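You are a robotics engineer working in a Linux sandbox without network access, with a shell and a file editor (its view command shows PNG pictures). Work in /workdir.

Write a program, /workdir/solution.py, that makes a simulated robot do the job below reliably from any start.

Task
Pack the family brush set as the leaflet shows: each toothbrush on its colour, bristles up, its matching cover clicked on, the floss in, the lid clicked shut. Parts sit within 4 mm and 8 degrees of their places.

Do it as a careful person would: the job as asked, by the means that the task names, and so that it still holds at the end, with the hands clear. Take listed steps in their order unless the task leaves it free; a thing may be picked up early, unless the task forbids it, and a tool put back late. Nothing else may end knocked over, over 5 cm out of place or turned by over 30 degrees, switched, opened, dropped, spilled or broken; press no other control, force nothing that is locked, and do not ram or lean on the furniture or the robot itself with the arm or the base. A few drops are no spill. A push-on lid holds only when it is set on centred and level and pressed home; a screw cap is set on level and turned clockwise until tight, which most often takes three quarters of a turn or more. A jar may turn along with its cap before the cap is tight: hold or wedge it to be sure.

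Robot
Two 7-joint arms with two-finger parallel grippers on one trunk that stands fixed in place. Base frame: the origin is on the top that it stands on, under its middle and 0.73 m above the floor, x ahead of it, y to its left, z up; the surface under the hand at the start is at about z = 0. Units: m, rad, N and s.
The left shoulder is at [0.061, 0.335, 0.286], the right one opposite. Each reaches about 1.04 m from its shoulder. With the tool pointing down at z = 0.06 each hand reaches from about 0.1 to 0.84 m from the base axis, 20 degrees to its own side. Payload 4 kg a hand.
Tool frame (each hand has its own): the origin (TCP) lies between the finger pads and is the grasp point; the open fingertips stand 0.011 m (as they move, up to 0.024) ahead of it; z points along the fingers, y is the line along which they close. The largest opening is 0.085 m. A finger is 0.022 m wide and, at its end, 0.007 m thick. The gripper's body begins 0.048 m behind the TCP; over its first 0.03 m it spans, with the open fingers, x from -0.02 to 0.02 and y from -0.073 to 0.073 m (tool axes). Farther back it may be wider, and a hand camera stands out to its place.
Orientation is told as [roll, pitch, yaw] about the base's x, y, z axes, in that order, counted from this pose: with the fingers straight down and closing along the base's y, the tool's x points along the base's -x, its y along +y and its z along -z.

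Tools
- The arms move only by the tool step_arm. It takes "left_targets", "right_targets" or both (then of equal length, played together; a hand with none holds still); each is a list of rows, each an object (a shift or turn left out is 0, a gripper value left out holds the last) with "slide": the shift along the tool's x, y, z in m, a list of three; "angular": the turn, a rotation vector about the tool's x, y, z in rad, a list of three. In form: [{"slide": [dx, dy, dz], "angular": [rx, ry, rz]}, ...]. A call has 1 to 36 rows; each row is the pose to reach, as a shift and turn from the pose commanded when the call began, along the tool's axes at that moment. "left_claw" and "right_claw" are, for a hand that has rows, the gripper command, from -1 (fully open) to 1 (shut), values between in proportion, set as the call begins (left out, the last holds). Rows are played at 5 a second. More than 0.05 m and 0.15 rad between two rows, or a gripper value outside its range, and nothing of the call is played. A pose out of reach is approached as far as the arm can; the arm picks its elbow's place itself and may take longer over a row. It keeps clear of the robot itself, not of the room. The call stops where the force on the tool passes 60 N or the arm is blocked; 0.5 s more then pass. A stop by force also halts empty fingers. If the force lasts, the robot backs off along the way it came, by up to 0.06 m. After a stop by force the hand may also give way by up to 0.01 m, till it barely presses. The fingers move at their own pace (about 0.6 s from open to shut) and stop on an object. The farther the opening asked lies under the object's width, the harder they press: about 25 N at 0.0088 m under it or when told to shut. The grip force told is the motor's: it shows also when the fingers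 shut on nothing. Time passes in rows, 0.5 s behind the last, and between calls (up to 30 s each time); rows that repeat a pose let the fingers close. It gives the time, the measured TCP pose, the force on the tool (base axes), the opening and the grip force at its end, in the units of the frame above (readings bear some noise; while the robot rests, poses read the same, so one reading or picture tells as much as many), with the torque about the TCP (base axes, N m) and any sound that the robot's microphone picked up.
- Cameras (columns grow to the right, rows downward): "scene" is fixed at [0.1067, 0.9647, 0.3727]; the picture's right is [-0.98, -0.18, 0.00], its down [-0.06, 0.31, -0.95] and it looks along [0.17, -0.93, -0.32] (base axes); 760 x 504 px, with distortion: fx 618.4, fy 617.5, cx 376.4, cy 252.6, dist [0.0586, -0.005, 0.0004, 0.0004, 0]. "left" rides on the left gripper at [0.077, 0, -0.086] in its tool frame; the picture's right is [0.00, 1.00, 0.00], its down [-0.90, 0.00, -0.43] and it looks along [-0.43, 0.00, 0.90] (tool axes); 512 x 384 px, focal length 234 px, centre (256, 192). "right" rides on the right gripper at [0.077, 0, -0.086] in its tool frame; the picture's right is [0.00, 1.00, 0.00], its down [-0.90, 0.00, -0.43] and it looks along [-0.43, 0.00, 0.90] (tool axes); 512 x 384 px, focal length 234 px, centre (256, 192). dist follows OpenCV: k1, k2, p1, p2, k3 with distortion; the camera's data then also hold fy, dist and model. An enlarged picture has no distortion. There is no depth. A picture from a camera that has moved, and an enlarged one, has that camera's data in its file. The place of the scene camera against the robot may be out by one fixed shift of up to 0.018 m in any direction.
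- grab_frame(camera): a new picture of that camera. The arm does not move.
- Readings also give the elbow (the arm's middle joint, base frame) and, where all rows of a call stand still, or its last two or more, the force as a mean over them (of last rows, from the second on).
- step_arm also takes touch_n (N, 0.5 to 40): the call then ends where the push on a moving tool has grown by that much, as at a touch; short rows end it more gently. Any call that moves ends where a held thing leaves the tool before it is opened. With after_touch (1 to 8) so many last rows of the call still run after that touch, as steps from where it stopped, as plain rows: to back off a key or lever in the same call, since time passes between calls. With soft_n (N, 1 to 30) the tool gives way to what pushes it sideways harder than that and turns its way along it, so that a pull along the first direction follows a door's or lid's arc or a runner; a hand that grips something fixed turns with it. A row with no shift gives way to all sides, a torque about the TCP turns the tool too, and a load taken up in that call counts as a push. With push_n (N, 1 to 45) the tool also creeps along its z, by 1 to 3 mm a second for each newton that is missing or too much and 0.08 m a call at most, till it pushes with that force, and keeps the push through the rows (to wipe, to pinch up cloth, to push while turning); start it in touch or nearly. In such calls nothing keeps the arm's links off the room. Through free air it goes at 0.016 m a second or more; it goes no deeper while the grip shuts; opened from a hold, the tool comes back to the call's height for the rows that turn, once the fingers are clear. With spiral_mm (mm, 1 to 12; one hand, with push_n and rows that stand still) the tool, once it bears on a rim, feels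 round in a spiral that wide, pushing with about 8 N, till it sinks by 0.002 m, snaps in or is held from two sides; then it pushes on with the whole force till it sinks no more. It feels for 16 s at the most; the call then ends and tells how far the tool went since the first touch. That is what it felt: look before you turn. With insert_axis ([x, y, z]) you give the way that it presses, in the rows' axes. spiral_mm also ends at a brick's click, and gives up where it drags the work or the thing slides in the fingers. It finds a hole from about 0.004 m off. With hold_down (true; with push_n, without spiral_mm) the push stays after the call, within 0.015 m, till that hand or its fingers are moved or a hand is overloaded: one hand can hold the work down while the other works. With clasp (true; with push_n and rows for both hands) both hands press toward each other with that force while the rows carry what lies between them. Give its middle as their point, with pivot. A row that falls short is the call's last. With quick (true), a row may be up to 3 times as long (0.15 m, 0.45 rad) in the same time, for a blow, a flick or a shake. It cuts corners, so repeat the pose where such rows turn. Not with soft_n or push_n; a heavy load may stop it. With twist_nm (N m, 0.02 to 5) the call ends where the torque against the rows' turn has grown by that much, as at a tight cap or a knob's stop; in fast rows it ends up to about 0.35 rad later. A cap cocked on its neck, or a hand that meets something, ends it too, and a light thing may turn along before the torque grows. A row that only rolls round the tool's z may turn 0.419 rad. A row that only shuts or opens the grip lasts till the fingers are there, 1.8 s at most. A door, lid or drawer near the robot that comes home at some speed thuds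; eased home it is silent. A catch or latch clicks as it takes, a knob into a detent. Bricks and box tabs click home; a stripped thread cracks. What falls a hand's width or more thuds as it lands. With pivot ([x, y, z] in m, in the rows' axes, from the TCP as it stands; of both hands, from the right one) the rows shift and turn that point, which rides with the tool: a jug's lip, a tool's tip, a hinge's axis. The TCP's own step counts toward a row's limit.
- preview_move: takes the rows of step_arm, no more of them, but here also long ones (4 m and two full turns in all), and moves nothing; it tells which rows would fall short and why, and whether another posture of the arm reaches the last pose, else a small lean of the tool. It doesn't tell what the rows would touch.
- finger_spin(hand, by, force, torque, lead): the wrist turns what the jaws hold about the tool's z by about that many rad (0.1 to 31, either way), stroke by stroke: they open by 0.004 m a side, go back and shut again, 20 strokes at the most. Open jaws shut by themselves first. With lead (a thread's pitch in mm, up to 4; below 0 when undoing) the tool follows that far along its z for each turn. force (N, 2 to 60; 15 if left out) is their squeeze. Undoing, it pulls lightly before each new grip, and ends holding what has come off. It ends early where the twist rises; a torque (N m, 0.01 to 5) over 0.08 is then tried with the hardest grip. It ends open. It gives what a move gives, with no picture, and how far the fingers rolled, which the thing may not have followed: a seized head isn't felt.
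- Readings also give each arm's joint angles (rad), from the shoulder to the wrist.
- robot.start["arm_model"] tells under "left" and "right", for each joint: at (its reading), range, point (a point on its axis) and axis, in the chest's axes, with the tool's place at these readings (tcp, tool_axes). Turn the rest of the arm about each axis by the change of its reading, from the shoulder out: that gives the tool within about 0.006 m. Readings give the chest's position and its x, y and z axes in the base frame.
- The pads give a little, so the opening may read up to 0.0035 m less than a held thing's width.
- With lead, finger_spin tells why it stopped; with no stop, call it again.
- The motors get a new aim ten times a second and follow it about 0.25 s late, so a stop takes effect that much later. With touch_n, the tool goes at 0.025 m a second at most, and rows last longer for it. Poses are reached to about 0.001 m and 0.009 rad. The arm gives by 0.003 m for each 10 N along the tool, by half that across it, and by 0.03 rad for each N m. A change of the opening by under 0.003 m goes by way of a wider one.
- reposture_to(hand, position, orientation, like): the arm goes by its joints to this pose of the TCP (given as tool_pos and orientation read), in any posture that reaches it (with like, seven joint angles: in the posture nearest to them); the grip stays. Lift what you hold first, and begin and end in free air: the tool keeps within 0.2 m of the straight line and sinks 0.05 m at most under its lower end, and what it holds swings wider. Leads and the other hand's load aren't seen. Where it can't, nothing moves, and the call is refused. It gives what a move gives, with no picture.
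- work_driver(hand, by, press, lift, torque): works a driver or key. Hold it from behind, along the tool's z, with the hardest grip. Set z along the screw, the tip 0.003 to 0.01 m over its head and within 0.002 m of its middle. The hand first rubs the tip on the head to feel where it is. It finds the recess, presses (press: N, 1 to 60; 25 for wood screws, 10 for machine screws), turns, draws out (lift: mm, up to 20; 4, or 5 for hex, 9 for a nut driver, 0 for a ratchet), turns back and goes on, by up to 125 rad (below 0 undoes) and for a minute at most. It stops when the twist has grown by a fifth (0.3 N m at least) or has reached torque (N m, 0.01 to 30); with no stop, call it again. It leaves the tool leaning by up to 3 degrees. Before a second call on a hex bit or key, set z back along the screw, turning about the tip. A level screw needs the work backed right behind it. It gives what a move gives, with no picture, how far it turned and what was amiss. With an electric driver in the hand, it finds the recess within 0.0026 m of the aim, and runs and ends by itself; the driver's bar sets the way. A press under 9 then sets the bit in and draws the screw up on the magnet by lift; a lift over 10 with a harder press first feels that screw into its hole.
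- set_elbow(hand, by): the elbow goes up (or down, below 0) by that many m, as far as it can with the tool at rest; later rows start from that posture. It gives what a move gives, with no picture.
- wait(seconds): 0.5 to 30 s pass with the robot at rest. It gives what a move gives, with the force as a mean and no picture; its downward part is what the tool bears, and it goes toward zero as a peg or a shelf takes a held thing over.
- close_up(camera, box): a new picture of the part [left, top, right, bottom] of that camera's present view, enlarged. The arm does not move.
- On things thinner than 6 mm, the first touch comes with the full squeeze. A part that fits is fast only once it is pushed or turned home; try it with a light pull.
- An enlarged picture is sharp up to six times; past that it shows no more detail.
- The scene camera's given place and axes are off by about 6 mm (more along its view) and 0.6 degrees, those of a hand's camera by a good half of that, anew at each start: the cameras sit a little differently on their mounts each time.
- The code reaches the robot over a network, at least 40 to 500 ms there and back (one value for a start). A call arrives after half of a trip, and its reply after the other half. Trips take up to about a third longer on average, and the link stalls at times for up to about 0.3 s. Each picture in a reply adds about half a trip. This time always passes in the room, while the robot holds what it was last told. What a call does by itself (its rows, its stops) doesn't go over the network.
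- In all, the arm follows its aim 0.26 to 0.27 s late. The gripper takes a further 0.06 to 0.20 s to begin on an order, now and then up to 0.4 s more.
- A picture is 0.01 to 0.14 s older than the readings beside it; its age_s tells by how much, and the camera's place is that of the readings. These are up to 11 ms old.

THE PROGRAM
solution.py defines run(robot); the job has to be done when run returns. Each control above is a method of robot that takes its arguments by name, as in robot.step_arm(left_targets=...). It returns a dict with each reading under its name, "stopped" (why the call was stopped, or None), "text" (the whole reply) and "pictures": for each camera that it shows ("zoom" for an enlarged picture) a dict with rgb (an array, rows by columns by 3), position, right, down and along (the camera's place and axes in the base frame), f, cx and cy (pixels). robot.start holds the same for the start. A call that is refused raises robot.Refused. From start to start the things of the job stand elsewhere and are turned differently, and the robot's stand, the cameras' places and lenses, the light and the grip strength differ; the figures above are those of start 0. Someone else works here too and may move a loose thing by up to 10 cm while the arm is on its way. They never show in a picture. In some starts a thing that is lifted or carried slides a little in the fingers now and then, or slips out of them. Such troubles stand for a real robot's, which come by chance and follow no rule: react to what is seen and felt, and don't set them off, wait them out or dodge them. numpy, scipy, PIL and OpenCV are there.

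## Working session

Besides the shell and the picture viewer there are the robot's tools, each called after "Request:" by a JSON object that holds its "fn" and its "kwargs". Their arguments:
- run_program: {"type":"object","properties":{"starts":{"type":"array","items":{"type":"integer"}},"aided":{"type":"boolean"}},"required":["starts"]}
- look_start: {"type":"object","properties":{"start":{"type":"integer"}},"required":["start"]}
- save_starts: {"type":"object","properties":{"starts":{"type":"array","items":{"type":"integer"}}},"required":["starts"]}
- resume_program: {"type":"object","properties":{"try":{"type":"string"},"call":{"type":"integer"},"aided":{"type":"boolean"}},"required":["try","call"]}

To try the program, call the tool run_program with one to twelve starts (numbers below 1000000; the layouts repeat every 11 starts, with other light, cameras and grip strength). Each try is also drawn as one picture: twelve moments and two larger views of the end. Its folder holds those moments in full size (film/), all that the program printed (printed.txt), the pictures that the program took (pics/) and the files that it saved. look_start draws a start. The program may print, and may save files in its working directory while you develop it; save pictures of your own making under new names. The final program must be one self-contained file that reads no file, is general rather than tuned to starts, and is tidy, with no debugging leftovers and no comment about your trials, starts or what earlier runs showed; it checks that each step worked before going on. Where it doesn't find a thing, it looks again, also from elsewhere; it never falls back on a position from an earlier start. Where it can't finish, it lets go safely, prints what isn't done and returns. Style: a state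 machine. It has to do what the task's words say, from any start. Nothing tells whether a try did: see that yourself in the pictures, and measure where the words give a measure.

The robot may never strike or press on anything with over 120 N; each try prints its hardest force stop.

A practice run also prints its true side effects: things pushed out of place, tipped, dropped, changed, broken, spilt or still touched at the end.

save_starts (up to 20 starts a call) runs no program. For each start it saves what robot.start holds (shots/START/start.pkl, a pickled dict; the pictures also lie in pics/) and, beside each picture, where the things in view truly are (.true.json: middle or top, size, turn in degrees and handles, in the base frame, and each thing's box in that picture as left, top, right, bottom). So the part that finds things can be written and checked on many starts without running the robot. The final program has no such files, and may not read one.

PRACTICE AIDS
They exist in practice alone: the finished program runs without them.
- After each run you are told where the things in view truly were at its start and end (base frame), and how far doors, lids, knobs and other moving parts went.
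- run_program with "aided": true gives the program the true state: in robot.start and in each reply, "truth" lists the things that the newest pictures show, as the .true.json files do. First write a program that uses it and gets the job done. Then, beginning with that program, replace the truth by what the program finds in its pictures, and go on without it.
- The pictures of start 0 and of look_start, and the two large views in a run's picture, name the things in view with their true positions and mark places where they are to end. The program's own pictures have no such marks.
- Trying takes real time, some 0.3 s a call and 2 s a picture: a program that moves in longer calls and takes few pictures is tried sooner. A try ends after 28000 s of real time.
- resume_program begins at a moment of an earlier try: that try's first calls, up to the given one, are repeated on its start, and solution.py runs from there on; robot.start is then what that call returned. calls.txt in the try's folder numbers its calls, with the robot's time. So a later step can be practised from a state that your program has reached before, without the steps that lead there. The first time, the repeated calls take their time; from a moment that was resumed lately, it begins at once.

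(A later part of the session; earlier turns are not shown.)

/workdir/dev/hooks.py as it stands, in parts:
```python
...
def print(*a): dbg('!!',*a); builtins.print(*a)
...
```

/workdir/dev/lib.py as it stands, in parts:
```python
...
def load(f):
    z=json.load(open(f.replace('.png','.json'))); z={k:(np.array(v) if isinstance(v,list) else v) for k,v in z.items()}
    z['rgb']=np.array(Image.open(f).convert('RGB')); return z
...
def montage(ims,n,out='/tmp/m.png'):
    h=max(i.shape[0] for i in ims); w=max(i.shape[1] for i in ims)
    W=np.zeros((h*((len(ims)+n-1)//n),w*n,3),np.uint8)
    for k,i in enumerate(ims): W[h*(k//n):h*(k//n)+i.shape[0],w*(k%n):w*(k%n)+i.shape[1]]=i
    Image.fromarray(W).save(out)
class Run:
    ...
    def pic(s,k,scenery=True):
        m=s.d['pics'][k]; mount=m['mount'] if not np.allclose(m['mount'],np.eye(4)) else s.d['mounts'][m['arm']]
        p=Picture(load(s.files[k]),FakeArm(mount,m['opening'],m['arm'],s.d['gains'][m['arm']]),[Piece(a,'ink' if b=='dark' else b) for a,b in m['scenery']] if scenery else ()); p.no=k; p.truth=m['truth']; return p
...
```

Request:
{"fn": "run_program", "kwargs": {"starts": [11,12,13,14,15,16,17,18,19,20,21], "aided": true}}

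```text
start 11: the program ran to its end; ended at 997 s after 749 calls; force stops 0; side effects: none; picture: runs/019_start11/film.png
truly, at the start (base frame, m): blue toothbrush middle [0.265, 0.429, 0.026], turned -90.0 degrees; pink toothbrush middle [0.365, 0.429, 0.026], turned -90.0 degrees; green toothbrush middle [0.215, 0.429, 0.026], turned -90.0 degrees; orange toothbrush middle [0.315, 0.429, 0.026], turned -90.0 degrees; floss dispenser middle [0.433, 0.367, 0.019], turned -70.0 degrees; blue head cover middle [0.149, 0.122, 0.01], turned 140.0 degrees; pink head cover middle [0.456, 0.17, 0.015], turned 127.0 degrees; green head cover middle [0.417, 0.235, 0.017], turned 87.0 degrees; orange head cover middle [0.164, 0.023, 0.015], turned 177.0 degrees; brush case lid middle [0.345, -0.161, 0.032], turned 28.0 degrees; brush case middle [0.275, 0.17, 0.019], turned -90.0 degrees; brush set board middle [0.31, 0.17, 0.012], turned -90.0 degrees; brush set leaflet middle [0.606, 0.216, 0.133], turned -87.0 degrees; slip printer middle [0.425, 0.94, 0.064], turned -90.0 degrees; blue plug middle [0.258, 0.872, 0.006], turned -90.0 degrees
truly, at the end (base frame, m): blue toothbrush middle [0.338, 0.169, 0.026], turned -90.0 degrees; pink toothbrush middle [0.307, 0.17, 0.026], turned -90.0 degrees; green toothbrush middle [0.278, 0.167, 0.026], turned -90.0 degrees; orange toothbrush middle [0.247, 0.168, 0.026], turned -91.0 degrees; floss dispenser middle [0.214, 0.169, 0.023], turned -90.0 degrees; blue head cover middle [0.338, 0.093, 0.028], turned -90.0 degrees; pink head cover middle [0.307, 0.093, 0.028], turned 90.0 degrees; green head cover middle [0.277, 0.091, 0.028], turned 90.0 degrees; orange head cover middle [0.246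, 0.092, 0.028], turned 89.0 degrees; brush case lid middle [0.274, 0.169, 0.036], turned 90.0 degrees; blue plug middle [0.258, 0.872, 0.006], turned -90.0 degrees
Could not set it down, to take it anew (blue cover): stopped in row 15 (right hand): the held thing left the tool; the commanded pose is now the measured one
The set is packed and the lid has clicked shut.

start 12: the program ran to its end; ended at 932 s after 646 calls; force stops 0; side effects: none; picture: runs/019_start12/film.png
truly, at the start (base frame, m): blue toothbrush middle [0.265, 0.429, 0.026], turned -90.0 degrees; pink toothbrush middle [0.365, 0.429, 0.026], turned -90.0 degrees; green toothbrush middle [0.215, 0.429, 0.026], turned -90.0 degrees; orange toothbrush middle [0.315, 0.429, 0.026], turned -90.0 degrees; floss dispenser middle [0.085, 0.231, 0.009], turned -175.0 degrees; blue head cover middle [0.42, 0.084, 0.017], turned 29.0 degrees; pink head cover middle [0.455, 0.171, 0.015], turned 133.0 degrees; green head cover middle [0.281, 0.304, 0.017], turned -176.0 degrees; orange head cover middle [0.428, 0.422, 0.017], turned 103.0 degrees; brush case lid middle [0.331, -0.159, 0.032], turned 30.0 degrees; brush set board middle [0.31, 0.17, 0.012], turned -90.0 degrees; brush case middle [0.275, 0.17, 0.019], turned -90.0 degrees; brush set leaflet middle [0.603, 0.283, 0.133], turned -88.0 degrees; slip printer middle [0.425, 0.94, 0.064], turned -90.0 degrees
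truly, at the end (base frame, m): blue toothbrush middle [0.338, 0.169, 0.026], turned -90.0 degrees; pink toothbrush middle [0.308, 0.169, 0.026], turned -90.0 degrees; green toothbrush middle [0.278, 0.168, 0.026], turned -90.0 degrees; orange toothbrush middle [0.248, 0.167, 0.026], turned -90.0 degrees; floss dispenser middle [0.214, 0.169, 0.023], turned -90.0 degrees; blue head cover middle [0.338, 0.092, 0.028], turned 90.0 degrees; pink head cover middle [0.308, 0.092, 0.028], turned -91.0 degrees; green head cover middle [0.278, 0.092, 0.028], turned 90.0 degrees; orange head cover middle [0.249, 0.091, 0.028], turned -90.0 degrees; brush case lid middle [0.275, 0.169, 0.036], turned 90.0 degrees; blue plug middle [0.258, 0.872, 0.006], turned -90.0 degrees
The set is packed and the lid has clicked shut.

start 13: the program ran to its end; ended at 786 s after 593 calls; force stops 0; side effects: none; picture: runs/019_start13/film.png
truly, at the start (base frame, m): blue toothbrush middle [0.265, 0.229, 0.026], turned -90.0 degrees; pink toothbrush middle [0.365, 0.229, 0.026], turned -90.0 degrees; green toothbrush middle [0.215, 0.229, 0.026], turned -90.0 degrees; orange toothbrush middle [0.315, 0.229, 0.026], turned -90.0 degrees; floss dispenser middle [0.47, 0.226, 0.015], turned 39.0 degrees; blue head cover middle [0.154, -0.023, 0.007], turned 69.0 degrees; pink head cover middle [0.128, 0.198, 0.007], turned 133.0 degrees; green head cover middle [0.456, 0.048, 0.015], turned -33.0 degrees; orange head cover middle [0.447, -0.151, 0.017], turned 132.0 degrees; brush case lid middle [0.359, -0.33, 0.032], turned 94.0 degrees; slip printer middle [0.425, 0.74, 0.064], turned -90.0 degrees; brush set board middle [0.31, -0.03, 0.012], turned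 -90.0 degrees; brush case middle [0.275, -0.03, 0.019], turned -90.0 degrees; brush set leaflet middle [0.612, -0.035, 0.133], turned -92.0 degrees
truly, at the end (base frame, m): blue toothbrush middle [0.338, -0.03, 0.026], turned -90.0 degrees; pink toothbrush middle [0.308, -0.031, 0.026], turned -91.0 degrees; green toothbrush middle [0.278, -0.03, 0.026], turned -90.0 degrees; orange toothbrush middle [0.248, -0.031, 0.026], turned -90.0 degrees; floss dispenser middle [0.213, -0.03, 0.023], turned -90.0 degrees; blue head cover middle [0.338, -0.107, 0.028], turned 90.0 degrees; pink head cover middle [0.307, -0.108, 0.028], turned -90.0 degrees; green head cover middle [0.278, -0.106, 0.028], turned -90.0 degrees; orange head cover middle [0.248, -0.107, 0.028], turned 90.0 degrees; brush case lid middle [0.275, -0.03, 0.036], turned -90.0 degrees; slip printer middle [0.425, 0.74, 0.064], turned -90.0 degrees
The set is packed and the lid has clicked shut.

start 14: the program ran to its end; ended at 2141 s after 1539 calls; force stops 0; side effects: none; picture: runs/019_start14/film.png
truly, at the start (base frame, m): blue toothbrush middle [0.265, 0.229, 0.026], turned -90.0 degrees; pink toothbrush middle [0.365, 0.229, 0.026], turned -90.0 degrees; green toothbrush middle [0.215, 0.229, 0.026], turned -90.0 degrees; orange toothbrush middle [0.315, 0.229, 0.026], turned -90.0 degrees; blue head cover middle [0.455, -0.054, 0.015], turned -135.0 degrees; pink head cover middle [0.386, -0.226, 0.017], turned 69.0 degrees; green head cover middle [0.465, -0.226, 0.01], turned 110.0 degrees; orange head cover middle [0.466, 0.199, 0.01], turned 102.0 degrees; brush case lid middle [0.248, -0.38, 0.03], turned -164.0 degrees; brush case middle [0.275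, -0.03, 0.019], turned -90.0 degrees; brush set board middle [0.31, -0.03, 0.012], turned -90.0 degrees; brush set leaflet middle [0.603, 0.039, 0.133], turned -94.0 degrees
truly, at the end (base frame, m): blue toothbrush middle [0.339, -0.031, 0.026], turned -90.0 degrees; pink toothbrush middle [0.308, -0.031, 0.026], turned -90.0 degrees; green toothbrush middle [0.279, -0.032, 0.026], turned -90.0 degrees; orange toothbrush middle [0.249, -0.032, 0.026], turned -90.0 degrees; floss dispenser middle [0.215, -0.031, 0.023], turned -90.0 degrees; blue head cover middle [0.339, -0.108, 0.028], turned 90.0 degrees; pink head cover middle [0.308, -0.108, 0.028], turned -91.0 degrees; green head cover middle [0.279, -0.108, 0.028], turned 90.0 degrees; orange head cover middle [0.249, -0.108, 0.028], turned -90.0 degrees; brush case lid middle [0.276, -0.035, 0.04], turned -90.0 degrees; blue plug middle [0.258, 0.672, 0.006], turned -90.0 degrees; slip printer middle [0.425, 0.74, 0.064], turned -90.0 degrees
et (lid): the case is not in sight
Could not find the case and the leaflet (lid): the case is not in sight
Could not find the case and the leaflet (lid): the case is not in sight
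Could not find the case and the leaflet (lid): the case is not in sight
Could not find the case and the leaflet (lid): the case is not in sight
Could not find the case and the leaflet (lid): the case is not in sight
Could not find the case and the leaflet (lid): the case is not in sight
Could not find the case and the leaflet (lid): the case is not in sight
Could not find the case and the leaflet (lid): the case is not in sight
Could not find the case and the leaflet (lid): the case is not in sight
Could not find the case and the leaflet (lid): the case is not in sight
Could not find the case and the leaflet (lid): the case is not in sight
Could not find the case and the leaflet (lid): the case is not in sight
Could not find the case and the leaflet (lid): the case is not in sight
Could not find the case and the leaflet (lid): the case is not in sight
Could not find the case and the leaflet (lid): the case is not in sight
Could not find the case and the leaflet (lid): the case is not in sight
Could not find the case and the leaflet (lid): the case is not in sight
Could not find the case and the leaflet (lid): the case is not in sight
Could not find the case and the leaflet (lid): the case is not in sight
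Could not find the case and the leaflet (lid): the case is not in sight
Could not find the case and the leaflet (lid): the case is not in sight
Could not find the case and the leaflet (lid): the case is not in sight
Could not find the case and the leaflet (lid): the case is not in sight
Could not find the case and the leaflet (lid): the case is not in sight
Could not find the case and the leaflet (lid): the case is not in sight
Could not find the case and the leaflet (lid): the case is not in sight
Could not find the case and the leaflet (lid): the case is not in sight
Could not find the case and the leaflet (lid): the case is not in sight
Could not find the case and the leaflet (lid): the case is not in sight
Could not find the case and the leaflet (lid): the case is not in sight
Could not find the case and the leaflet (lid): the case is not in sight
Could not find the case and the leaflet (lid): the case is not in sight
Could not find the case and the leaflet (lid): the case is not in sight
Could not find the case and the leaflet (lid): the case is not in sight
Not packed: lid.

start 15: the program ran to its end; ended at 830 s after 596 calls; force stops 0; side effects: none; picture: runs/019_start15/film.png
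truly, at the start (base frame, m): blue toothbrush middle [0.265, 0.329, 0.026], turned -90.0 degrees; pink toothbrush middle [0.365, 0.329, 0.026], turned -90.0 degrees; green toothbrush middle [0.215, 0.329, 0.026], turned -90.0 degrees; orange toothbrush middle [0.315, 0.329, 0.026], turned -90.0 degrees; floss dispenser middle [0.413, 0.322, 0.019], turned -21.0 degrees; blue head cover middle [0.184, -0.071, 0.017], turned 43.0 degrees; pink head cover middle [0.41, 0.134, 0.017], turned -144.0 degrees; green head cover middle [0.399, -0.046, 0.017], turned -47.0 degrees; orange head cover middle [0.428, 0.073, 0.017], turned -22.0 degrees; brush case lid middle [0.331, -0.205, 0.032], turned 104.0 degrees; brush set board middle [0.31, 0.07, 0.012], turned -90.0 degrees; brush case middle [0.275, 0.07, 0.019], turned -90.0 degrees; brush set leaflet middle [0.606, 0.052, 0.133], turned -91.0 degrees; slip printer middle [0.425, 0.84, 0.064], turned -90.0 degrees
truly, at the end (base frame, m): blue toothbrush middle [0.338, 0.07, 0.026], turned -90.0 degrees; pink toothbrush middle [0.308, 0.069, 0.026], turned -91.0 degrees; green toothbrush middle [0.278, 0.07, 0.026], turned -90.0 degrees; orange toothbrush middle [0.248, 0.071, 0.026], turned -91.0 degrees; floss dispenser middle [0.214, 0.071, 0.023], turned -90.0 degrees; blue head cover middle [0.339, -0.007, 0.028], turned -91.0 degrees; pink head cover middle [0.307, -0.006, 0.028], turned -91.0 degrees; green head cover middle [0.279, -0.006, 0.028], turned -89.0 degrees; orange head cover middle [0.247, -0.006, 0.028], turned 90.0 degrees; brush case lid middle [0.275, 0.071, 0.036], turned 90.0 degrees
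Could not take it (floss): it is no longer where it was
The set is packed and the lid has clicked shut.

start 16: the program ran to its end; ended at 1372 s after 1016 calls; force stops 0; side effects: none; picture: runs/019_start16/film.png
truly, at the start (base frame, m): blue toothbrush middle [0.265, 0.329, 0.026], turned -90.0 degrees; pink toothbrush middle [0.365, 0.329, 0.026], turned -90.0 degrees; green toothbrush middle [0.215, 0.329, 0.026], turned -90.0 degrees; orange toothbrush middle [0.315, 0.329, 0.026], turned -90.0 degrees; floss dispenser middle [0.161, 0.242, 0.017], turned -150.0 degrees; blue head cover middle [0.187, -0.12, 0.017], turned 5.0 degrees; pink head cover middle [0.181, 0.354, 0.017], turned -69.0 degrees; green head cover middle [0.334, 0.209, 0.017], turned -13.0 degrees; orange head cover middle [0.466, 0.192, 0.011], turned -65.0 degrees; brush case lid middle [0.36, -0.22, 0.032], turned -85.0 degrees; slip printer middle [0.425, 0.84, 0.064], turned -90.0 degrees; brush set board middle [0.31, 0.07, 0.012], turned -90.0 degrees; brush case middle [0.275, 0.07, 0.019], turned -90.0 degrees; brush set leaflet middle [0.61, 0.059, 0.133], turned -90.0 degrees
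truly, at the end (base frame, m): blue toothbrush middle [0.337, 0.069, 0.026], turned -90.0 degrees; pink toothbrush middle [0.307, 0.068, 0.026], turned -91.0 degrees; green toothbrush middle [0.277, 0.069, 0.026], turned -91.0 degrees; orange toothbrush middle [0.248, 0.069, 0.026], turned -90.0 degrees; floss dispenser middle [0.213, 0.069, 0.023], turned -90.0 degrees; blue head cover middle [0.338, -0.008, 0.028], turned 90.0 degrees; pink head cover middle [0.306, -0.008, 0.028], turned -91.0 degrees; green head cover middle [0.276, -0.008, 0.028], turned -90.0 degrees; orange head cover middle [0.247, -0.008, 0.028], turned -90.0 degrees; brush case lid middle [0.274, 0.069, 0.036], turned 90.0 degrees
Could not take it (pink cover): no grip reaches it
Could not take it (pink cover): no grip reaches it
Could not take it (pink cover): no grip reaches it
Could not take it (pink cover): no grip reaches it
Could not take it (pink cover): no grip reaches it
The set is packed and the lid has clicked shut.

start 17: the program ran to its end; ended at 810 s after 607 calls; force stops 0; side effects: none; picture: runs/019_start17/film.png
truly, at the start (base frame, m): blue toothbrush middle [0.265, 0.229, 0.026], turned -90.0 degrees; pink toothbrush middle [0.365, 0.229, 0.026], turned -90.0 degrees; green toothbrush middle [0.215, 0.229, 0.026], turned -90.0 degrees; orange toothbrush middle [0.315, 0.229, 0.026], turned -90.0 degrees; floss dispenser middle [0.416, 0.274, 0.019], turned 133.0 degrees; blue head cover middle [0.462, 0.006, 0.01], turned -82.0 degrees; pink head cover middle [0.136, 0.041, 0.007], turned 64.0 degrees; green head cover middle [0.33, -0.168, 0.017], turned -31.0 degrees; orange head cover middle [0.144, -0.112, 0.007], turned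 -50.0 degrees; brush case lid middle [0.337, -0.358, 0.032], turned 66.0 degrees; slip printer middle [0.425, 0.74, 0.064], turned -90.0 degrees; brush set board middle [0.31, -0.03, 0.012], turned -90.0 degrees; brush set leaflet middle [0.591, -0.004, 0.133], turned -89.0 degrees; brush case middle [0.275, -0.03, 0.019], turned -90.0 degrees; blue plug middle [0.258, 0.672, 0.006], turned -90.0 degrees
truly, at the end (base frame, m): blue toothbrush middle [0.339, -0.032, 0.026], turned -90.0 degrees; pink toothbrush middle [0.308, -0.031, 0.026], turned -91.0 degrees; green toothbrush middle [0.278, -0.031, 0.026], turned -90.0 degrees; orange toothbrush middle [0.248, -0.031, 0.026], turned -91.0 degrees; floss dispenser middle [0.214, -0.031, 0.023], turned -90.0 degrees; blue head cover middle [0.339, -0.108, 0.028], turned -91.0 degrees; pink head cover middle [0.307, -0.108, 0.028], turned 89.0 degrees; green head cover middle [0.278, -0.108, 0.028], turned -91.0 degrees; orange head cover middle [0.248, -0.108, 0.028], turned -91.0 degrees; brush case lid middle [0.276, -0.031, 0.036], turned 90.0 degrees; blue plug middle [0.258, 0.672, 0.006], turned -90.0 degrees; slip printer middle [0.425, 0.74, 0.064], turned -90.0 degrees
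The set is packed and the lid has clicked shut.

start 18: the program ran to its end; ended at 3095 s after 2051 calls; force stops 0; side effects: none; picture: runs/019_start18/film.png
truly, at the start (base frame, m): blue toothbrush middle [0.215, 0.379, 0.026], turned -90.0 degrees; pink toothbrush middle [0.315, 0.379, 0.026], turned -90.0 degrees; green toothbrush middle [0.165, 0.379, 0.026], turned -90.0 degrees; orange toothbrush middle [0.265, 0.379, 0.026], turned -90.0 degrees; floss dispenser middle [0.382, 0.339, 0.019], turned -115.0 degrees; blue head cover middle [0.41, 0.175, 0.013], turned 35.0 degrees; pink head cover middle [0.359, -0.025, 0.017], turned 151.0 degrees; green head cover middle [0.414, 0.127, 0.011], turned -44.0 degrees; orange head cover middle [0.372, 0.456, 0.017], turned -44.0 degrees; brush case lid middle [0.193, -0.116, 0.032], turned -169.0 degrees; brush set leaflet middle [0.557, 0.148, 0.133], turned -87.0 degrees; brush set board middle [0.26, 0.12, 0.012], turned -90.0 degrees; brush case middle [0.225, 0.12, 0.019], turned -90.0 degrees; slip printer middle [0.375, 0.89, 0.064], turned -90.0 degrees
truly, at the end (base frame, m): blue toothbrush middle [0.288, 0.119, 0.026], turned -90.0 degrees; pink toothbrush middle [0.257, 0.12, 0.026], turned -90.0 degrees; green toothbrush middle [0.227, 0.119, 0.026], turned -90.0 degrees; orange toothbrush middle [0.197, 0.118, 0.026], turned -90.0 degrees; floss dispenser middle [0.164, 0.119, 0.023], turned -90.0 degrees; blue head cover middle [0.288, 0.042, 0.028], turned 91.0 degrees; pink head cover middle [0.256, 0.044, 0.028], turned 89.0 degrees; green head cover middle [0.227, 0.042, 0.028], turned 90.0 degrees; orange head cover middle [0.198, 0.042, 0.028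], turned -90.0 degrees; brush case lid middle [0.224, 0.119, 0.037], turned 90.0 degrees; blue plug middle [0.208, 0.822, 0.006], turned -90.0 degrees; slip printer middle [0.375, 0.89, 0.064], turned -90.0 degrees
too few views of the case
Could not calibrate the hands' cameras on the case (lid): the right camera's pictures of the case do not agree
Could not calibrate the hands' cameras on the case (lid): the left camera has too few views of the case
Could not calibrate the hands' cameras on the case (lid): the right camera's pictures of the case do not agree
Could not calibrate the hands' cameras on the case (lid): the left camera has too few views of the case
Could not calibrate the hands' cameras on the case (lid): the right camera's pictures of the case do not agree
Could not calibrate the hands' cameras on the case (lid): the left camera has too few views of the case
Could not calibrate the hands' cameras on the case (lid): the right camera's pictures of the case do not agree
Could not calibrate the hands' cameras on the case (lid): the left camera has too few views of the case
Could not calibrate the hands' cameras on the case (lid): the right camera's pictures of the case do not agree
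Could not calibrate the hands' cameras on the case (lid): the left camera has too few views of the case
Could not calibrate the hands' cameras on the case (lid): the right camera's pictures of the case do not agree
Could not calibrate the hands' cameras on the case (lid): the left camera has too few views of the case
Could not calibrate the hands' cameras on the case (lid): the right camera's pictures of the case do not agree
Could not calibrate the hands' cameras on the case (lid): the left arm has no free way
Could not calibrate the hands' cameras on the case (lid): the right camera's pictures of the case do not agree
Could not calibrate the hands' cameras on the case (lid): the left camera has too few views of the case
Could not calibrate the hands' cameras on the case (lid): the right camera's pictures of the case do not agree
Could not calibrate the hands' cameras on the case (lid): the left camera has too few views of the case
Could not calibrate the hands' cameras on the case (lid): the right camera's pictures of the case do not agree
Could not calibrate the hands' cameras on the case (lid): the left camera has too few views of the case
Could not calibrate the hands' cameras on the case (lid): the right camera's pictures of the case do not agree
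Could not calibrate the hands' cameras on the case (lid): the left camera has too few views of the case
Not packed: blue brush, green brush, pink brush, orange brush, blue cover, green cover, pink cover, orange cover, floss, lid.

start 19: the program ran to its end; ended at 848 s after 604 calls; force stops 0; side effects: none; picture: runs/019_start19/film.png
truly, at the start (base frame, m): blue toothbrush middle [0.265, 0.329, 0.026], turned -90.0 degrees; pink toothbrush middle [0.365, 0.329, 0.026], turned -90.0 degrees; green toothbrush middle [0.215, 0.329, 0.026], turned -90.0 degrees; orange toothbrush middle [0.315, 0.329, 0.026], turned -90.0 degrees; floss dispenser middle [0.461, 0.148, 0.016], turned -103.0 degrees; blue head cover middle [0.412, 0.31, 0.017], turned -88.0 degrees; pink head cover middle [0.418, 0.415, 0.017], turned -43.0 degrees; green head cover middle [0.456, -0.058, 0.015], turned 45.0 degrees; orange head cover middle [0.439, -0.141, 0.017], turned -4.0 degrees; brush case lid middle [0.244, -0.273, 0.031], turned 80.0 degrees; slip printer middle [0.425, 0.84, 0.064], turned -90.0 degrees; brush set board middle [0.31, 0.07, 0.012], turned -90.0 degrees; brush case middle [0.275, 0.07, 0.019], turned -90.0 degrees; blue plug middle [0.258, 0.772, 0.006], turned -90.0 degrees; brush set leaflet middle [0.61, 0.146, 0.133], turned -90.0 degrees
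truly, at the end (base frame, m): blue toothbrush middle [0.338, 0.069, 0.026], turned -90.0 degrees; pink toothbrush middle [0.308, 0.069, 0.026], turned -91.0 degrees; green toothbrush middle [0.278, 0.069, 0.026], turned -90.0 degrees; orange toothbrush middle [0.248, 0.07, 0.026], turned -91.0 degrees; floss dispenser middle [0.214, 0.07, 0.023], turned -90.0 degrees; blue head cover middle [0.339, -0.008, 0.028], turned -90.0 degrees; pink head cover middle [0.307, -0.008, 0.028], turned -91.0 degrees; green head cover middle [0.278, -0.007, 0.028], turned 90.0 degrees; orange head cover middle [0.247, -0.007, 0.028], turned 89.0 degrees; brush case lid middle [0.275, 0.07, 0.036], turned 90.0 degrees; blue plug middle [0.258, 0.772, 0.006], turned -90.0 degrees; slip printer middle [0.425, 0.84, 0.064], turned -90.0 degrees
The set is packed and the lid has clicked shut.

start 20: the program ran to its end; ended at 873 s after 571 calls; force stops 0; side effects: none; picture: runs/019_start20/film.png
truly, at the start (base frame, m): blue toothbrush middle [0.265, 0.429, 0.026], turned -90.0 degrees; pink toothbrush middle [0.365, 0.429, 0.026], turned -90.0 degrees; green toothbrush middle [0.215, 0.429, 0.026], turned -90.0 degrees; orange toothbrush middle [0.315, 0.429, 0.026], turned -90.0 degrees; blue head cover middle [0.389, 0.308, 0.017], turned 94.0 degrees; pink head cover middle [0.435, 0.349, 0.017], turned 7.0 degrees; green head cover middle [0.398, -0.014, 0.017], turned -116.0 degrees; orange head cover middle [0.418, -0.081, 0.017], turned 27.0 degrees; brush case lid middle [0.241, -0.113, 0.032], turned -15.0 degrees; brush set board middle [0.31, 0.17, 0.012], turned -90.0 degrees; brush case middle [0.275, 0.17, 0.019], turned -90.0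 degrees; brush set leaflet middle [0.598, 0.207, 0.133], turned -95.0 degrees
truly, at the end (base frame, m): blue toothbrush middle [0.339, 0.168, 0.026], turned -90.0 degrees; pink toothbrush middle [0.308, 0.169, 0.026], turned -91.0 degrees; green toothbrush middle [0.278, 0.169, 0.026], turned -90.0 degrees; orange toothbrush middle [0.248, 0.169, 0.026], turned -91.0 degrees; floss dispenser middle [0.214, 0.169, 0.023], turned -90.0 degrees; blue head cover middle [0.339, 0.092, 0.028], turned -90.0 degrees; pink head cover middle [0.308, 0.092, 0.028], turned -90.0 degrees; green head cover middle [0.278, 0.093, 0.028], turned 90.0 degrees; orange head cover middle [0.248, 0.092, 0.028], turned 89.0 degrees; brush case lid middle [0.276, 0.169, 0.036], turned 90.0 degrees; blue plug middle [0.258, 0.872, 0.006], turned -90.0 degrees
The set is packed and the lid has clicked shut.

start 21: the program ran to its end; ended at 2901 s after 2042 calls; force stops 0; side effects: none; picture: runs/019_start21/film.png
truly, at the start (base frame, m): blue toothbrush middle [0.265, 0.429, 0.026], turned -90.0 degrees; pink toothbrush middle [0.365, 0.429, 0.026], turned -90.0 degrees; green toothbrush middle [0.215, 0.429, 0.026], turned -90.0 degrees; orange toothbrush middle [0.315, 0.429, 0.026], turned -90.0 degrees; floss dispenser middle [0.172, 0.471, 0.019], turned 107.0 degrees; blue head cover middle [0.229, -0.144, 0.017], turned 131.0 degrees; pink head cover middle [0.465, 0.446, 0.011], turned -60.0 degrees; green head cover middle [0.435, 0.388, 0.017], turned -12.0 degrees; orange head cover middle [0.302, 0.038, 0.017], turned -13.0 degrees; brush case lid middle [0.358, -0.119, 0.032], turned -89.0 degrees; brush case middle [0.275, 0.17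, 0.019], turned -90.0 degrees; brush set board middle [0.31, 0.17, 0.012], turned -90.0 degrees; brush set leaflet middle [0.613, 0.217, 0.133], turned -90.0 degrees
truly, at the end (base frame, m): blue toothbrush middle [0.338, 0.169, 0.026], turned -90.0 degrees; pink toothbrush middle [0.308, 0.168, 0.026], turned -91.0 degrees; green toothbrush middle [0.278, 0.169, 0.026], turned -90.0 degrees; orange toothbrush middle [0.248, 0.168, 0.026], turned -91.0 degrees; floss dispenser middle [0.215, 0.169, 0.023], turned -90.0 degrees; blue head cover middle [0.338, 0.092, 0.028], turned 90.0 degrees; pink head cover middle [0.307, 0.092, 0.028], turned -91.0 degrees; green head cover middle [0.278, 0.092, 0.028], turned 90.0 degrees; orange head cover middle [0.247, 0.092, 0.028], turned -91.0 degrees; brush case lid middle [0.275, 0.172, 0.04], turned 90.0 degrees
 not calibrate the hands' cameras on the case (lid): the right camera's pictures of the case do not agree
Could not find the case and the leaflet (lid): the case is not in sight
Could not calibrate the hands' cameras on the case (lid): the right camera's pictures of the case do not agree
Could not find the case and the leaflet (lid): the case is not in sight
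Could not calibrate the hands' cameras on the case (lid): the right camera's pictures of the case do not agree
Could not find the case and the leaflet (lid): the case is not in sight
Could not calibrate the hands' cameras on the case (lid): the right camera's pictures of the case do not agree
Could not find the case and the leaflet (lid): the case is not in sight
Could not calibrate the hands' cameras on the case (lid): the right camera's pictures of the case do not agree
Could not find the case and the leaflet (lid): the case is not in sight
Could not calibrate the hands' cameras on the case (lid): the right camera's pictures of the case do not agree
Could not find the case and the leaflet (lid): the case is not in sight
Could not calibrate the hands' cameras on the case (lid): the right camera's pictures of the case do not agree
Could not find the case and the leaflet (lid): the case is not in sight
Could not calibrate the hands' cameras on the case (lid): the right camera's pictures of the case do not agree
Could not find the case and the leaflet (lid): the case is not in sight
Could not calibrate the hands' cameras on the case (lid): the right camera's pictures of the case do not agree
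Could not find the case and the leaflet (lid): the case is not in sight
Could not calibrate the hands' cameras on the case (lid): the right camera's pictures of the case do not agree
Could not find the case and the leaflet (lid): the case is not in sight
Could not calibrate the hands' cameras on the case (lid): the right camera's pictures of the case do not agree
Could not find the case and the leaflet (lid): the case is not in sight
Could not calibrate the hands' cameras on the case (lid): the right camera's pictures of the case do not agree
Could not find the case and the leaflet (lid): the case is not in sight
Could not calibrate the hands' cameras on the case (lid): the right camera's pictures of the case do not agree
Could not find the case and the leaflet (lid): the case is not in sight
Not packed: orange brush, green brush, pink brush, blue brush, orange cover, green cover, pink cover, blue cover, floss, lid.
```

```bash
cd /workdir; for s in 14 18 21; do echo == $s; sed -n '/^PICK lid/,$p' runs/019_start$s/debug.txt | cut -c1-230 | head -52; done
```

```text
== 14
PICK lid call 679 t 879
   plan right cost 1.2 grip [ 7.1 -0.  21.1] z [-0.3, 0.0, -0.96] x [0.96, -0.0, -0.3] w 16 open 32 SEAT (4 calls)
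   unwind right [-0.278, 0.082, 0.948, 1.77, -0.072, 1.33, 0.106] [-0.984, 0.066, 0.176, 1.751, -0.014, 1.325, 0.019] 4
   pick lid pics [117] [ 0.   0.2 -0. ] rot [ 0.  -0.  -0.4] share 0.89/117 TRUE [ 248. -380.   30.] yaw -164.0 tilt 4 bias [-0.5 -0.   0.3]
      step feel [ 255.5 -378.8   65.8]
      step 692 [ 256.9 -379.    66.2] F [ 0.  -1.4  0. ] w 32.3  
      step 693 [ 256.9 -379.    66.3] F [0.6 0.1 0.6] w 16.6  
SEAT lid call 694 t 903
   in hand: chosen [ 4.4  0.5 -6.1] rot [-0.  -7.  -0.1] ['0.25', '0.55', '0.48', '0.92'] slid [ 4.4  0.5 -6.1] rot [-0.  -7.  -0.1] pic 118 est [271.8 -26.2  72.9] yaw 90.3 tilt 7.1 TRUE [272. -30.  54.] yaw -90.0 tilt 5
      step feel [275.9 -22.2  77.2]
      step 701 [276.2 -21.4  87.1] F [-0.7  0.  -1.8] w 15.7 stopped in row 10 (right hand) 
      step 702 [276.3 -21.5  86.4] F [-1.1  0.6 -0.1] w 15.7  
      step 703 [276.2 -21.2  86.3] F [-0.4  0.1  2.3] w 15.7  
      step 704 [276.2 -21.1  86.2] F [-1.8 -0.2  5.4] w 15.7  
      step 705 [276.2 -21.   86.2] F [-1.3 -0.2  6.8] w 15.7  
      step 706 [276.2 -21.   86.1] F [-1.9 -0.4  9.9] w 15.7  
      step 707 [276.3 -21.   86.1] F [-3.1 -0.4 14.2] w 15.7  
      step 708 [276.2 -21.   86. ] F [-0.4 -0.2 16.1] w 15.7  
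      step 709 [276.2 -20.9  86. ] F [-0.9 -0.3 20. ] w 15.7  
      step 710 [275.9 -20.8  85.4] F [-1.6 -1.1 22.4] w 15.7  
      step 711 [275.8 -20.8  84.9] F [-0.9  0.7 22.2] w 15.7  
      step 712 [275.8 -20.9  84.9] F [-0.5  1.3 23. ] w 15.7  
      step 713 [276.  -20.5  84.7] F [-2.5 -0.8 26.8] w 15.7  
      step 714 [276.  -20.5  84.6] F [-2.1  0.8 29.4] w 15.7  
      step 715 [276.  -20.8  81.3] F [-2.1  1.6 24.4] w 15.7  
      step 716 [275.9 -21.   80.6] F [-1.9  1.6 25.7] w 15.7  
      step 717 [276.  -21.1  80.4] F [-4.5 -0.1 27.1] w 15.7  
      step 718 [276.  -21.3  80.1] F [-2.4  1.1 28.3] w 15.7  
      step 719 [276.  -21.4  79.8] F [-1.6  0.9 31.2] w 15.7  
      step 720 [276.2 -21.8  79.9] F [-0.6  1.1  5.1] w 15.7  
      SHORT the right arm fell short by 12 mm and 0.00 rad from [275.9 -21.9  79.4] yaw 89.5 tilt 156.0 to [275.7 -21.8  91.9] yaw 89.5 tilt 156.0 at [276.1 -22.3  79.5] yaw 89.7 tilt 156.1 2 rows q [0.74, 0.82, -0.6, 1.69, 0.58, 
!! Could not put it in its place and press it home (lid): the right arm fell short by 12 mm and 0.00 rad
RECOVER lid call 720 t 934
      step feel [276.2 -21.8  20.4]
      step 721 [276.  -22.4  80.2] F [0.4 1.5 0.6] w 15.7 stopped in row 3 (right hand): 
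      step 722 [275.3 -24.6  79.6] F [0.7 0.4 1.1] w 19.8  
VERIFY lid call 723 t 938
   verify case pics [119, 120, 121] [ 0.2 -0.4  0. ] rot [ 0.  -0.  -0.6] share 0.18/999 
!! Could not check the case and all that is in it (lid): the case is not where it was
RECOVER lid call 734 t 946
      step 735 [350.1 -63.7 166.1] F [-0.1  0.9 -0.9] w 85.1  
SURVEY lid call 735 t 948
   unwind right [-1.492, -0.279, -2.433, 1.562, -0.035, 1.412, -1.888] [-1.126, 0.072, 0.023, 1.744, -0.003, 1.326, 0.003] 8
!! Could not find the case and the leaflet (lid): the case is not in sight
RECOVER lid call 755 t 979
      step 756 [240.5 547.7 321.4] F [0.2 0.2 0.2] w 85.1  
SURVEY lid call 756 t 981
   unwind left [-0.195, -0.058, 0.805, 1.866, -0.103, 1.367, 1.96] [-1.129, 0.072, 0.023, 1.742, -0.007, 1.326, -0.002] 7
   unwind left [-0.663, -0.059, -1.237, 1.845, 0.023, 1.192, -0.585] [-1.229, 0.073, -0.091, 1.742, 0.005, 1.321, -0.017] 5
   unwind right [-0.7, -0.045, -1.295, 1.847, 0.042, 1.187, -0.609] [-1.234, 0.075, -0.093, 1.742, 0.005, 1.325, -0.007] 5
!! Could not find the case and the leaflet (lid): the case is not in sight
RECOVER lid call 779 t 1016
== 18
PICK lid call 626 t 895
   plan right cost 0.4 grip [ 2.4  0.  19.9] z [-0.1, 0.0, -1.0] x [-1.0, 0.0, 0.1] w 16 open 32 SEAT (2 calls)
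   pick lid pics [104] [ 2.4 -0.2 -0. ] rot [ 0.   0.  -0.1] share 0.92/133 TRUE [ 193. -116.   32.] yaw -169.0 tilt 0 bias [-0.5 -0.7  0.4]
      step feel [ 196.1 -115.    66.2]
      step 634 [ 196.9 -115.7   65.6] F [ 0.  -0.2  0.1] w 32.3  
      step 635 [ 197.  -115.6   65.5] F [-0.4 -0.5  1.4] w 15.8  
SEAT lid call 636 t 909
   in hand: chosen [ 1.2  0.2 -2.3] rot [0.  1.1 0. ] ['0.61', '0.90', '0.93', '0.90'] slid [ 1.2  0.2 -2.3] rot [0.  1.1 0. ] pic 105 est [225.  118.8  76.3] yaw -89.8 tilt 1.2 TRUE [225. 121.  64.] yaw 90.0 tilt 0
      step feel [225.2 118.6  71.5]
      step 644 [225.2 118.6  74.4] F [-0.5 -1.1  1.1] w 15.8 stopped in row 15 (right hand) 
      step 645 [224.9 119.1  74. ] F [ 0.4 -2.3  3.7] w 15.8  
      step 646 [224.9 119.1  74. ] F [0.3 0.1 3.1] w 15.8  
      step 647 [225.  119.1  74. ] F [-0.2 -1.8  7. ] w 15.8  
      step 648 [225.  119.1  73.9] F [-1.  -2.1  9.4] w 15.8  
      step 649 [225.2 119.2  74. ] F [-0.8 -1.8 12.1] w 15.8  
      step 650 [225.3 119.2  74. ] F [-1.3 -1.2 13.7] w 15.8  
      step 651 [225.4 119.3  73.9] F [-0.3 -4.4 17.9] w 15.8  
      step 652 [225.4 119.4  73.9] F [-1.  -0.9 16.3] w 15.8  
      step 653 [225.4 119.4  73.8] F [-1.5  0.3 19.2] w 15.8  
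      step 654 [225.4 119.4  73.8] F [-0.6 -0.7 19.4] w 15.8  
      step 655 [225.5 119.4  73.7] F [-2.3 -1.4 22.6] w 15.8  
      step 656 [225.5 119.4  73.7] F [-2.8 -1.5 26.6] w 15.8  
      step 657 [225.6 119.5  73.7] F [-2.  -2.3 28.5] w 15.8  
      step 658 [225.6 119.5  73.6] F [-2.7 -1.1 27.9] w 15.8  
      step 659 [225.6 119.5  73.5] F [-1.1 -0.9 29.6] w 15.8  
      step 660 [225.6 119.6  73.5] F [-1.8 -1.9 30.8] w 15.8  
      step 661 [224.1 115.2  70.5] F [1.2 0.4 4.6] w 15.8  
      SHORT the right arm fell short by 16 mm and 0.00 rad from [225.7 119.2  73.3] yaw 89.8 tilt 174.0 to [225.5 118.9  85.6] yaw 89.8 tilt 174.0 at [224.2 114.8  70.3] yaw 89.8 tilt 174.2 2 rows q [1.34, 0.64, 0.21, 1.84, -0.29,
!! Could not put it in its place and press it home (lid): the right arm fell short by 16 mm and 0.00 rad
RECOVER lid call 661 t 942
      step feel [224.1 115.2  20.2]
      step 662 [224.1 115.1  70.8] F [ 1.7  2.5 -0.3] w 15.8 stopped in row 3 (right hand): 
      step 663 [223.  112.5  70.5] F [-0.6 -0.5 -0.1] w 19.8  
VERIFY lid call 664 t 946
   verify case pics [106, 107, 108] [-0.6 -0.8 -0. ] rot [-0.   0.   0.3] share 0.24/921 
!! Could not check the case and all that is in it (lid): the case is not where it was
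RECOVER lid call 674 t 953
      step 675 [307.5 113.1 168. ] F [ 0.1  0.2 -0.7] w 84.7  
SURVEY lid call 675 t 954
   unwind right [0.12, -0.216, 0.876, 1.957, 0.012, 1.344, 1.679] [-1.023, 0.068, 0.126, 1.749, -0.007, 1.323, 0.007] 7
CALIBRATE lid call 695 t 992
!! Could not calibrate the hands' cameras on the case (lid): the left camera has too few views of the case
RECOVER lid call 695 t 992
      step 696 [240.  549.1 319. ] F [ 0.2 -0.3  0.1] w 84.8  
SURVEY lid call 696 t 994
   unwind left [-0.222, -0.026, -0.853, 1.845, 0.072, 1.19, -0.656] [-1.054, 0.072, 0.099, 1.744, -0.007, 1.328, 0.026] 4
   unwind right [0.731, -0.208, 1.7, 1.763, 0.213, 1.354, -0.22] [-1.031, 0.072, 0.12, 1.744, -0.007, 1.33, 0.005] 7
   unwind right [-0.721, -0.063, -1.302, 1.836, 0.03, 1.199, -0.593] [-1.203, 0.072, -0.059, 1.745, 0.0, 1.321, 0.0] 5
CALIBRATE lid call 719 t 1030
  calibrated right 7 [-3.   3.8  1.7] [-2.2 -2.1 -0.7] [ 437.3 -496.9    0. ] yaw -90.5 tilt 0.0 0.01
!! Could not calibrate the hands' cameras on the case (lid): the right camera's pictures of the case do not agree
RECOVER lid call 748 t 1069
== 21
PICK lid call 628 t 818
   plan right cost 0.0 grip [ 0.   0.  18.9] z [0.0, 0.0, -1.0] x [-1.0, 0.0, 0.0] w 16 open 32 SEAT (2 calls)
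   pick lid pics [113] [ 1.7 -0.7 -0. ] rot [-0.  0. -0.] share 0.90/130 TRUE [ 358. -119.   32.] yaw -89.0 tilt 0 bias [-0.4 -0.2  0.3]
      step feel [ 358.  -118.3   65.5]
      step 637 [ 358.3 -117.4   64.2] F [-0.1 -0.3 -0.9] w 31.6  
      step 638 [ 358.3 -117.5   64.1] F [-0.2 -0.7  0.3] w 16.0  
SEAT lid call 639 t 833
   in hand: chosen [ 0.5 -0.1 -0.8] rot [0.  3.8 0. ] ['0.64', '0.89', '0.89', '0.89'] slid [ 0.5 -0.1 -0.8] rot [0.  3.8 0. ] pic 114 est [275.4 170.1  78. ] yaw -89.7 tilt 3.5 TRUE [275. 172.  64.] yaw 90.0 tilt 0
      step feel [275.6 170.9  67.7]
      step 648 [275.7 172.3  73.5] F [-0.1 -1.   1.8] w 16.0 stopped in row 13 (right hand) 
      step 649 [275.7 172.5  73.5] F [ 0.9 -0.9  1.7] w 16.0  
      step 650 [275.7 172.5  73.1] F [-1.2 -0.3  3.4] w 16.0  
      step 651 [275.7 172.8  72.4] F [-0.4 -0.2  3.9] w 16.0  
      step 652 [275.7 172.9  72.4] F [-0.1 -0.5  7.1] w 16.0  
      step 653 [275.7 172.9  72.4] F [-0.5 -1.1  8.4] w 16.0  
      step 654 [275.7 173.   72.4] F [-0.7 -0.2  9.4] w 16.0  
      step 655 [275.7 173.   72.3] F [-0.8 -1.4 11.1] w 16.0  
      step 656 [275.8 173.   72.3] F [-1.5  0.5 13.7] w 16.0  
      step 657 [275.8 173.   72.3] F [-0.1  0.3 15. ] w 16.0  
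      step 658 [275.8 173.   72.3] F [-0.8 -0.4 16.3] w 16.0  
      step 659 [275.8 173.   72.3] F [-1.2 -1.2 17.5] w 16.0  
      step 660 [275.8 173.1  72.3] F [-1.  -0.2 20.4] w 16.0  
      step 661 [275.8 173.   72.3] F [ 0.1  0.2 21.7] w 16.0  
      step 662 [275.8 173.1  72.2] F [-0.3 -0.8 23.6] w 16.0  
      step 663 [275.8 173.   72.2] F [-0.8  0.9 25. ] w 16.0  
      step 664 [275.9 173.   72.2] F [-1.3  1.2 27.3] w 16.0  
      step 665 [275.9 173.   72.1] F [-1.4  0.  28.1] w 16.0  
      step 666 [275.8 173.   71.9] F [-0.5 -0.1 28.4] w 16.0  
      step 667 [275.9 172.8  71.2] F [-0.3  0.1 29.6] w 16.0  
      step 668 [275.9 173.   69.8] F [-1.4  0.3 29.8] w 16.0  
      step 669 [275.9 173.   69.8] F [-1.2 -0.4 32.4] w 16.0  
      step 670 [275.8 172.3  69.6] F [-0.5  3.8 11. ] w 16.0  
      SHORT the right arm fell short by 13 mm and 0.00 rad from [276.1 172.8  69.6] yaw 89.9 tilt 176.9 to [275.9 172.8  82.6] yaw 89.9 tilt 176.9 at [276.  172.1  69.4] yaw 89.9 tilt 176.9 2 rows q [0.99, 0.87, -0.34, 1.38, 0.34,
!! Could not put it in its place and press it home (lid): the right arm fell short by 13 mm and 0.00 rad
RECOVER lid call 670 t 872
      step feel [275.8 172.3  20.2]
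      step 671 [275.7 172.   69.8] F [-0.2 -0.8  0.4] w 16.0 stopped in row 3 (right hand): 
      step 672 [275.8 172.2  69.9] F [ 0.6 -0.8  1.5] w 20.1  
VERIFY lid call 673 t 876
   verify case pics [115, 116, 117] [ 0.2 -0.7 -0. ] rot [-0.   0.  -0.2] share 0.20/995 
!! Could not check the case and all that is in it (lid): the case is not where it was
RECOVER lid call 683 t 881
      step 684 [194.  162.7 165.1] F [ 0.4 -0.1 -0.3] w 85.2  
SURVEY lid call 684 t 883
   unwind right [-1.494, -0.278, -2.435, 1.555, -0.038, 1.422, -1.895] [-1.129, 0.073, 0.014, 1.742, 0.002, 1.33, -0.007] 8
   unwind left [-0.112, 0.089, 1.133, 1.77, -0.08, 1.332, 0.129] [-1.084, 0.073, 0.066, 1.744, -0.007, 1.328, 0.017] 4
!! Could not find the case and the leaflet (lid): the case is not in sight
RECOVER lid call 708 t 921
      step 709 [241.2 548.8 321.4] F [-0.4 -0.1 -0.2] w 85.0  
SURVEY lid call 709 t 924
   unwind left [-0.192, -0.033, -0.817, 1.845, 0.065, 1.197, -0.648] [-1.028, 0.072, 0.133, 1.745, -0.014, 1.328, 0.028] 4
   unwind right [-0.75, -0.094, -1.288, 1.847, -0.016, 1.19, -0.534] [-1.196, 0.073, -0.047, 1.742, -0.002, 1.325, 0.002] 5
```

```bash
cd /workdir; cat > /tmp/v.py <<'EOF'
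from lib import *
ims=[]
for st,ks in ((14,(117,118,119)),(18,(104,105,106)),(21,(113,114,115))):
    r=Run(19,st)
    for k in ks: ims.append(np.clip(r.pic(k).rgb,0,255).astype(np.uint8))
montage(ims,3)
EOF
./py /tmp/v.py; grep -h -A12 '"brush case lid"' shots/0/pics/*left.true.json | tr -d ' \n' | cut -c1-600; echo; python - <<'EOF'
import json,glob
for f in sorted(glob.glob('/workdir/shots/0/pics/*.true.json')):
    for t in json.load(open(f)) if isinstance(json.load(open(f)),list) else json.load(open(f)).get('things',[]):
        if 'case' in t['name']: print(t)
EOF
```

```text
{"time_s":0.0,"things":[{"name":"bluetoothbrush","centre":[0.265,0.429,0.026],"size":[0.181,0.012,0.011],"yaw":-90.0,"tilt":0,"foot_top_z":[0.02,0.031]},{"name":"pinktoothbrush","centre":[0.365,0.429,0.026],"size":[0.181,0.012,0.011],"yaw":-90.0,"tilt":0,"foot_top_z":[0.02,0.031],"box":[165,66,294,76]},{"name":"greentoothbrush","centre":[0.215,0.429,0.026],"size":[0.181,0.012,0.011],"yaw":-90.0,"tilt":0,"foot_top_z":[0.02,0.031]},{"name":"orangetoothbrush","centre":[0.315,0.429,0.026],"size":[0.181,0.012,0.011],"yaw":-90.0,"tilt":0,"foot_top_z":[0.02,0.031],"box":[158,22,297,34]},{"name":"flos

{'name': 'brush case lid', 'centre': [0.345, -0.161, 0.032], 'size': [0.209, 0.175, 0.043], 'yaw': 28.0, 'tilt': 0, 'foot_top_z': [0.01, 0.053]}
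{'name': 'brush case', 'centre': [0.275, 0.17, 0.019], 'size': [0.212, 0.178, 0.018], 'yaw': -90.0, 'tilt': 0, 'foot_top_z': [0.01, 0.028], 'box': [0, 0, 125, 71]}
{'name': 'brush case lid', 'centre': [0.345, -0.161, 0.032], 'size': [0.209, 0.175, 0.043], 'yaw': 28.0, 'tilt': 0, 'foot_top_z': [0.01, 0.053], 'box': [12, 10, 196, 193]}
{'name': 'brush case', 'centre': [0.275, 0.17, 0.019], 'size': [0.212, 0.178, 0.018], 'yaw': -90.0, 'tilt': 0, 'foot_top_z': [0.01, 0.028], 'box': [253, 0, 409, 127]}
{'name': 'brush case lid', 'centre': [0.345, -0.161, 0.032], 'size': [0.209, 0.175, 0.043], 'yaw': 28.0, 'tilt': 0, 'foot_top_z': [0.01, 0.053], 'box': [297, 210, 425, 257]}
{'name': 'brush case', 'centre': [0.275, 0.17, 0.019], 'size': [0.212, 0.178, 0.018], 'yaw': -90.0, 'tilt': 0, 'foot_top_z': [0.01, 0.028], 'box': [275, 272, 428, 345]}
```

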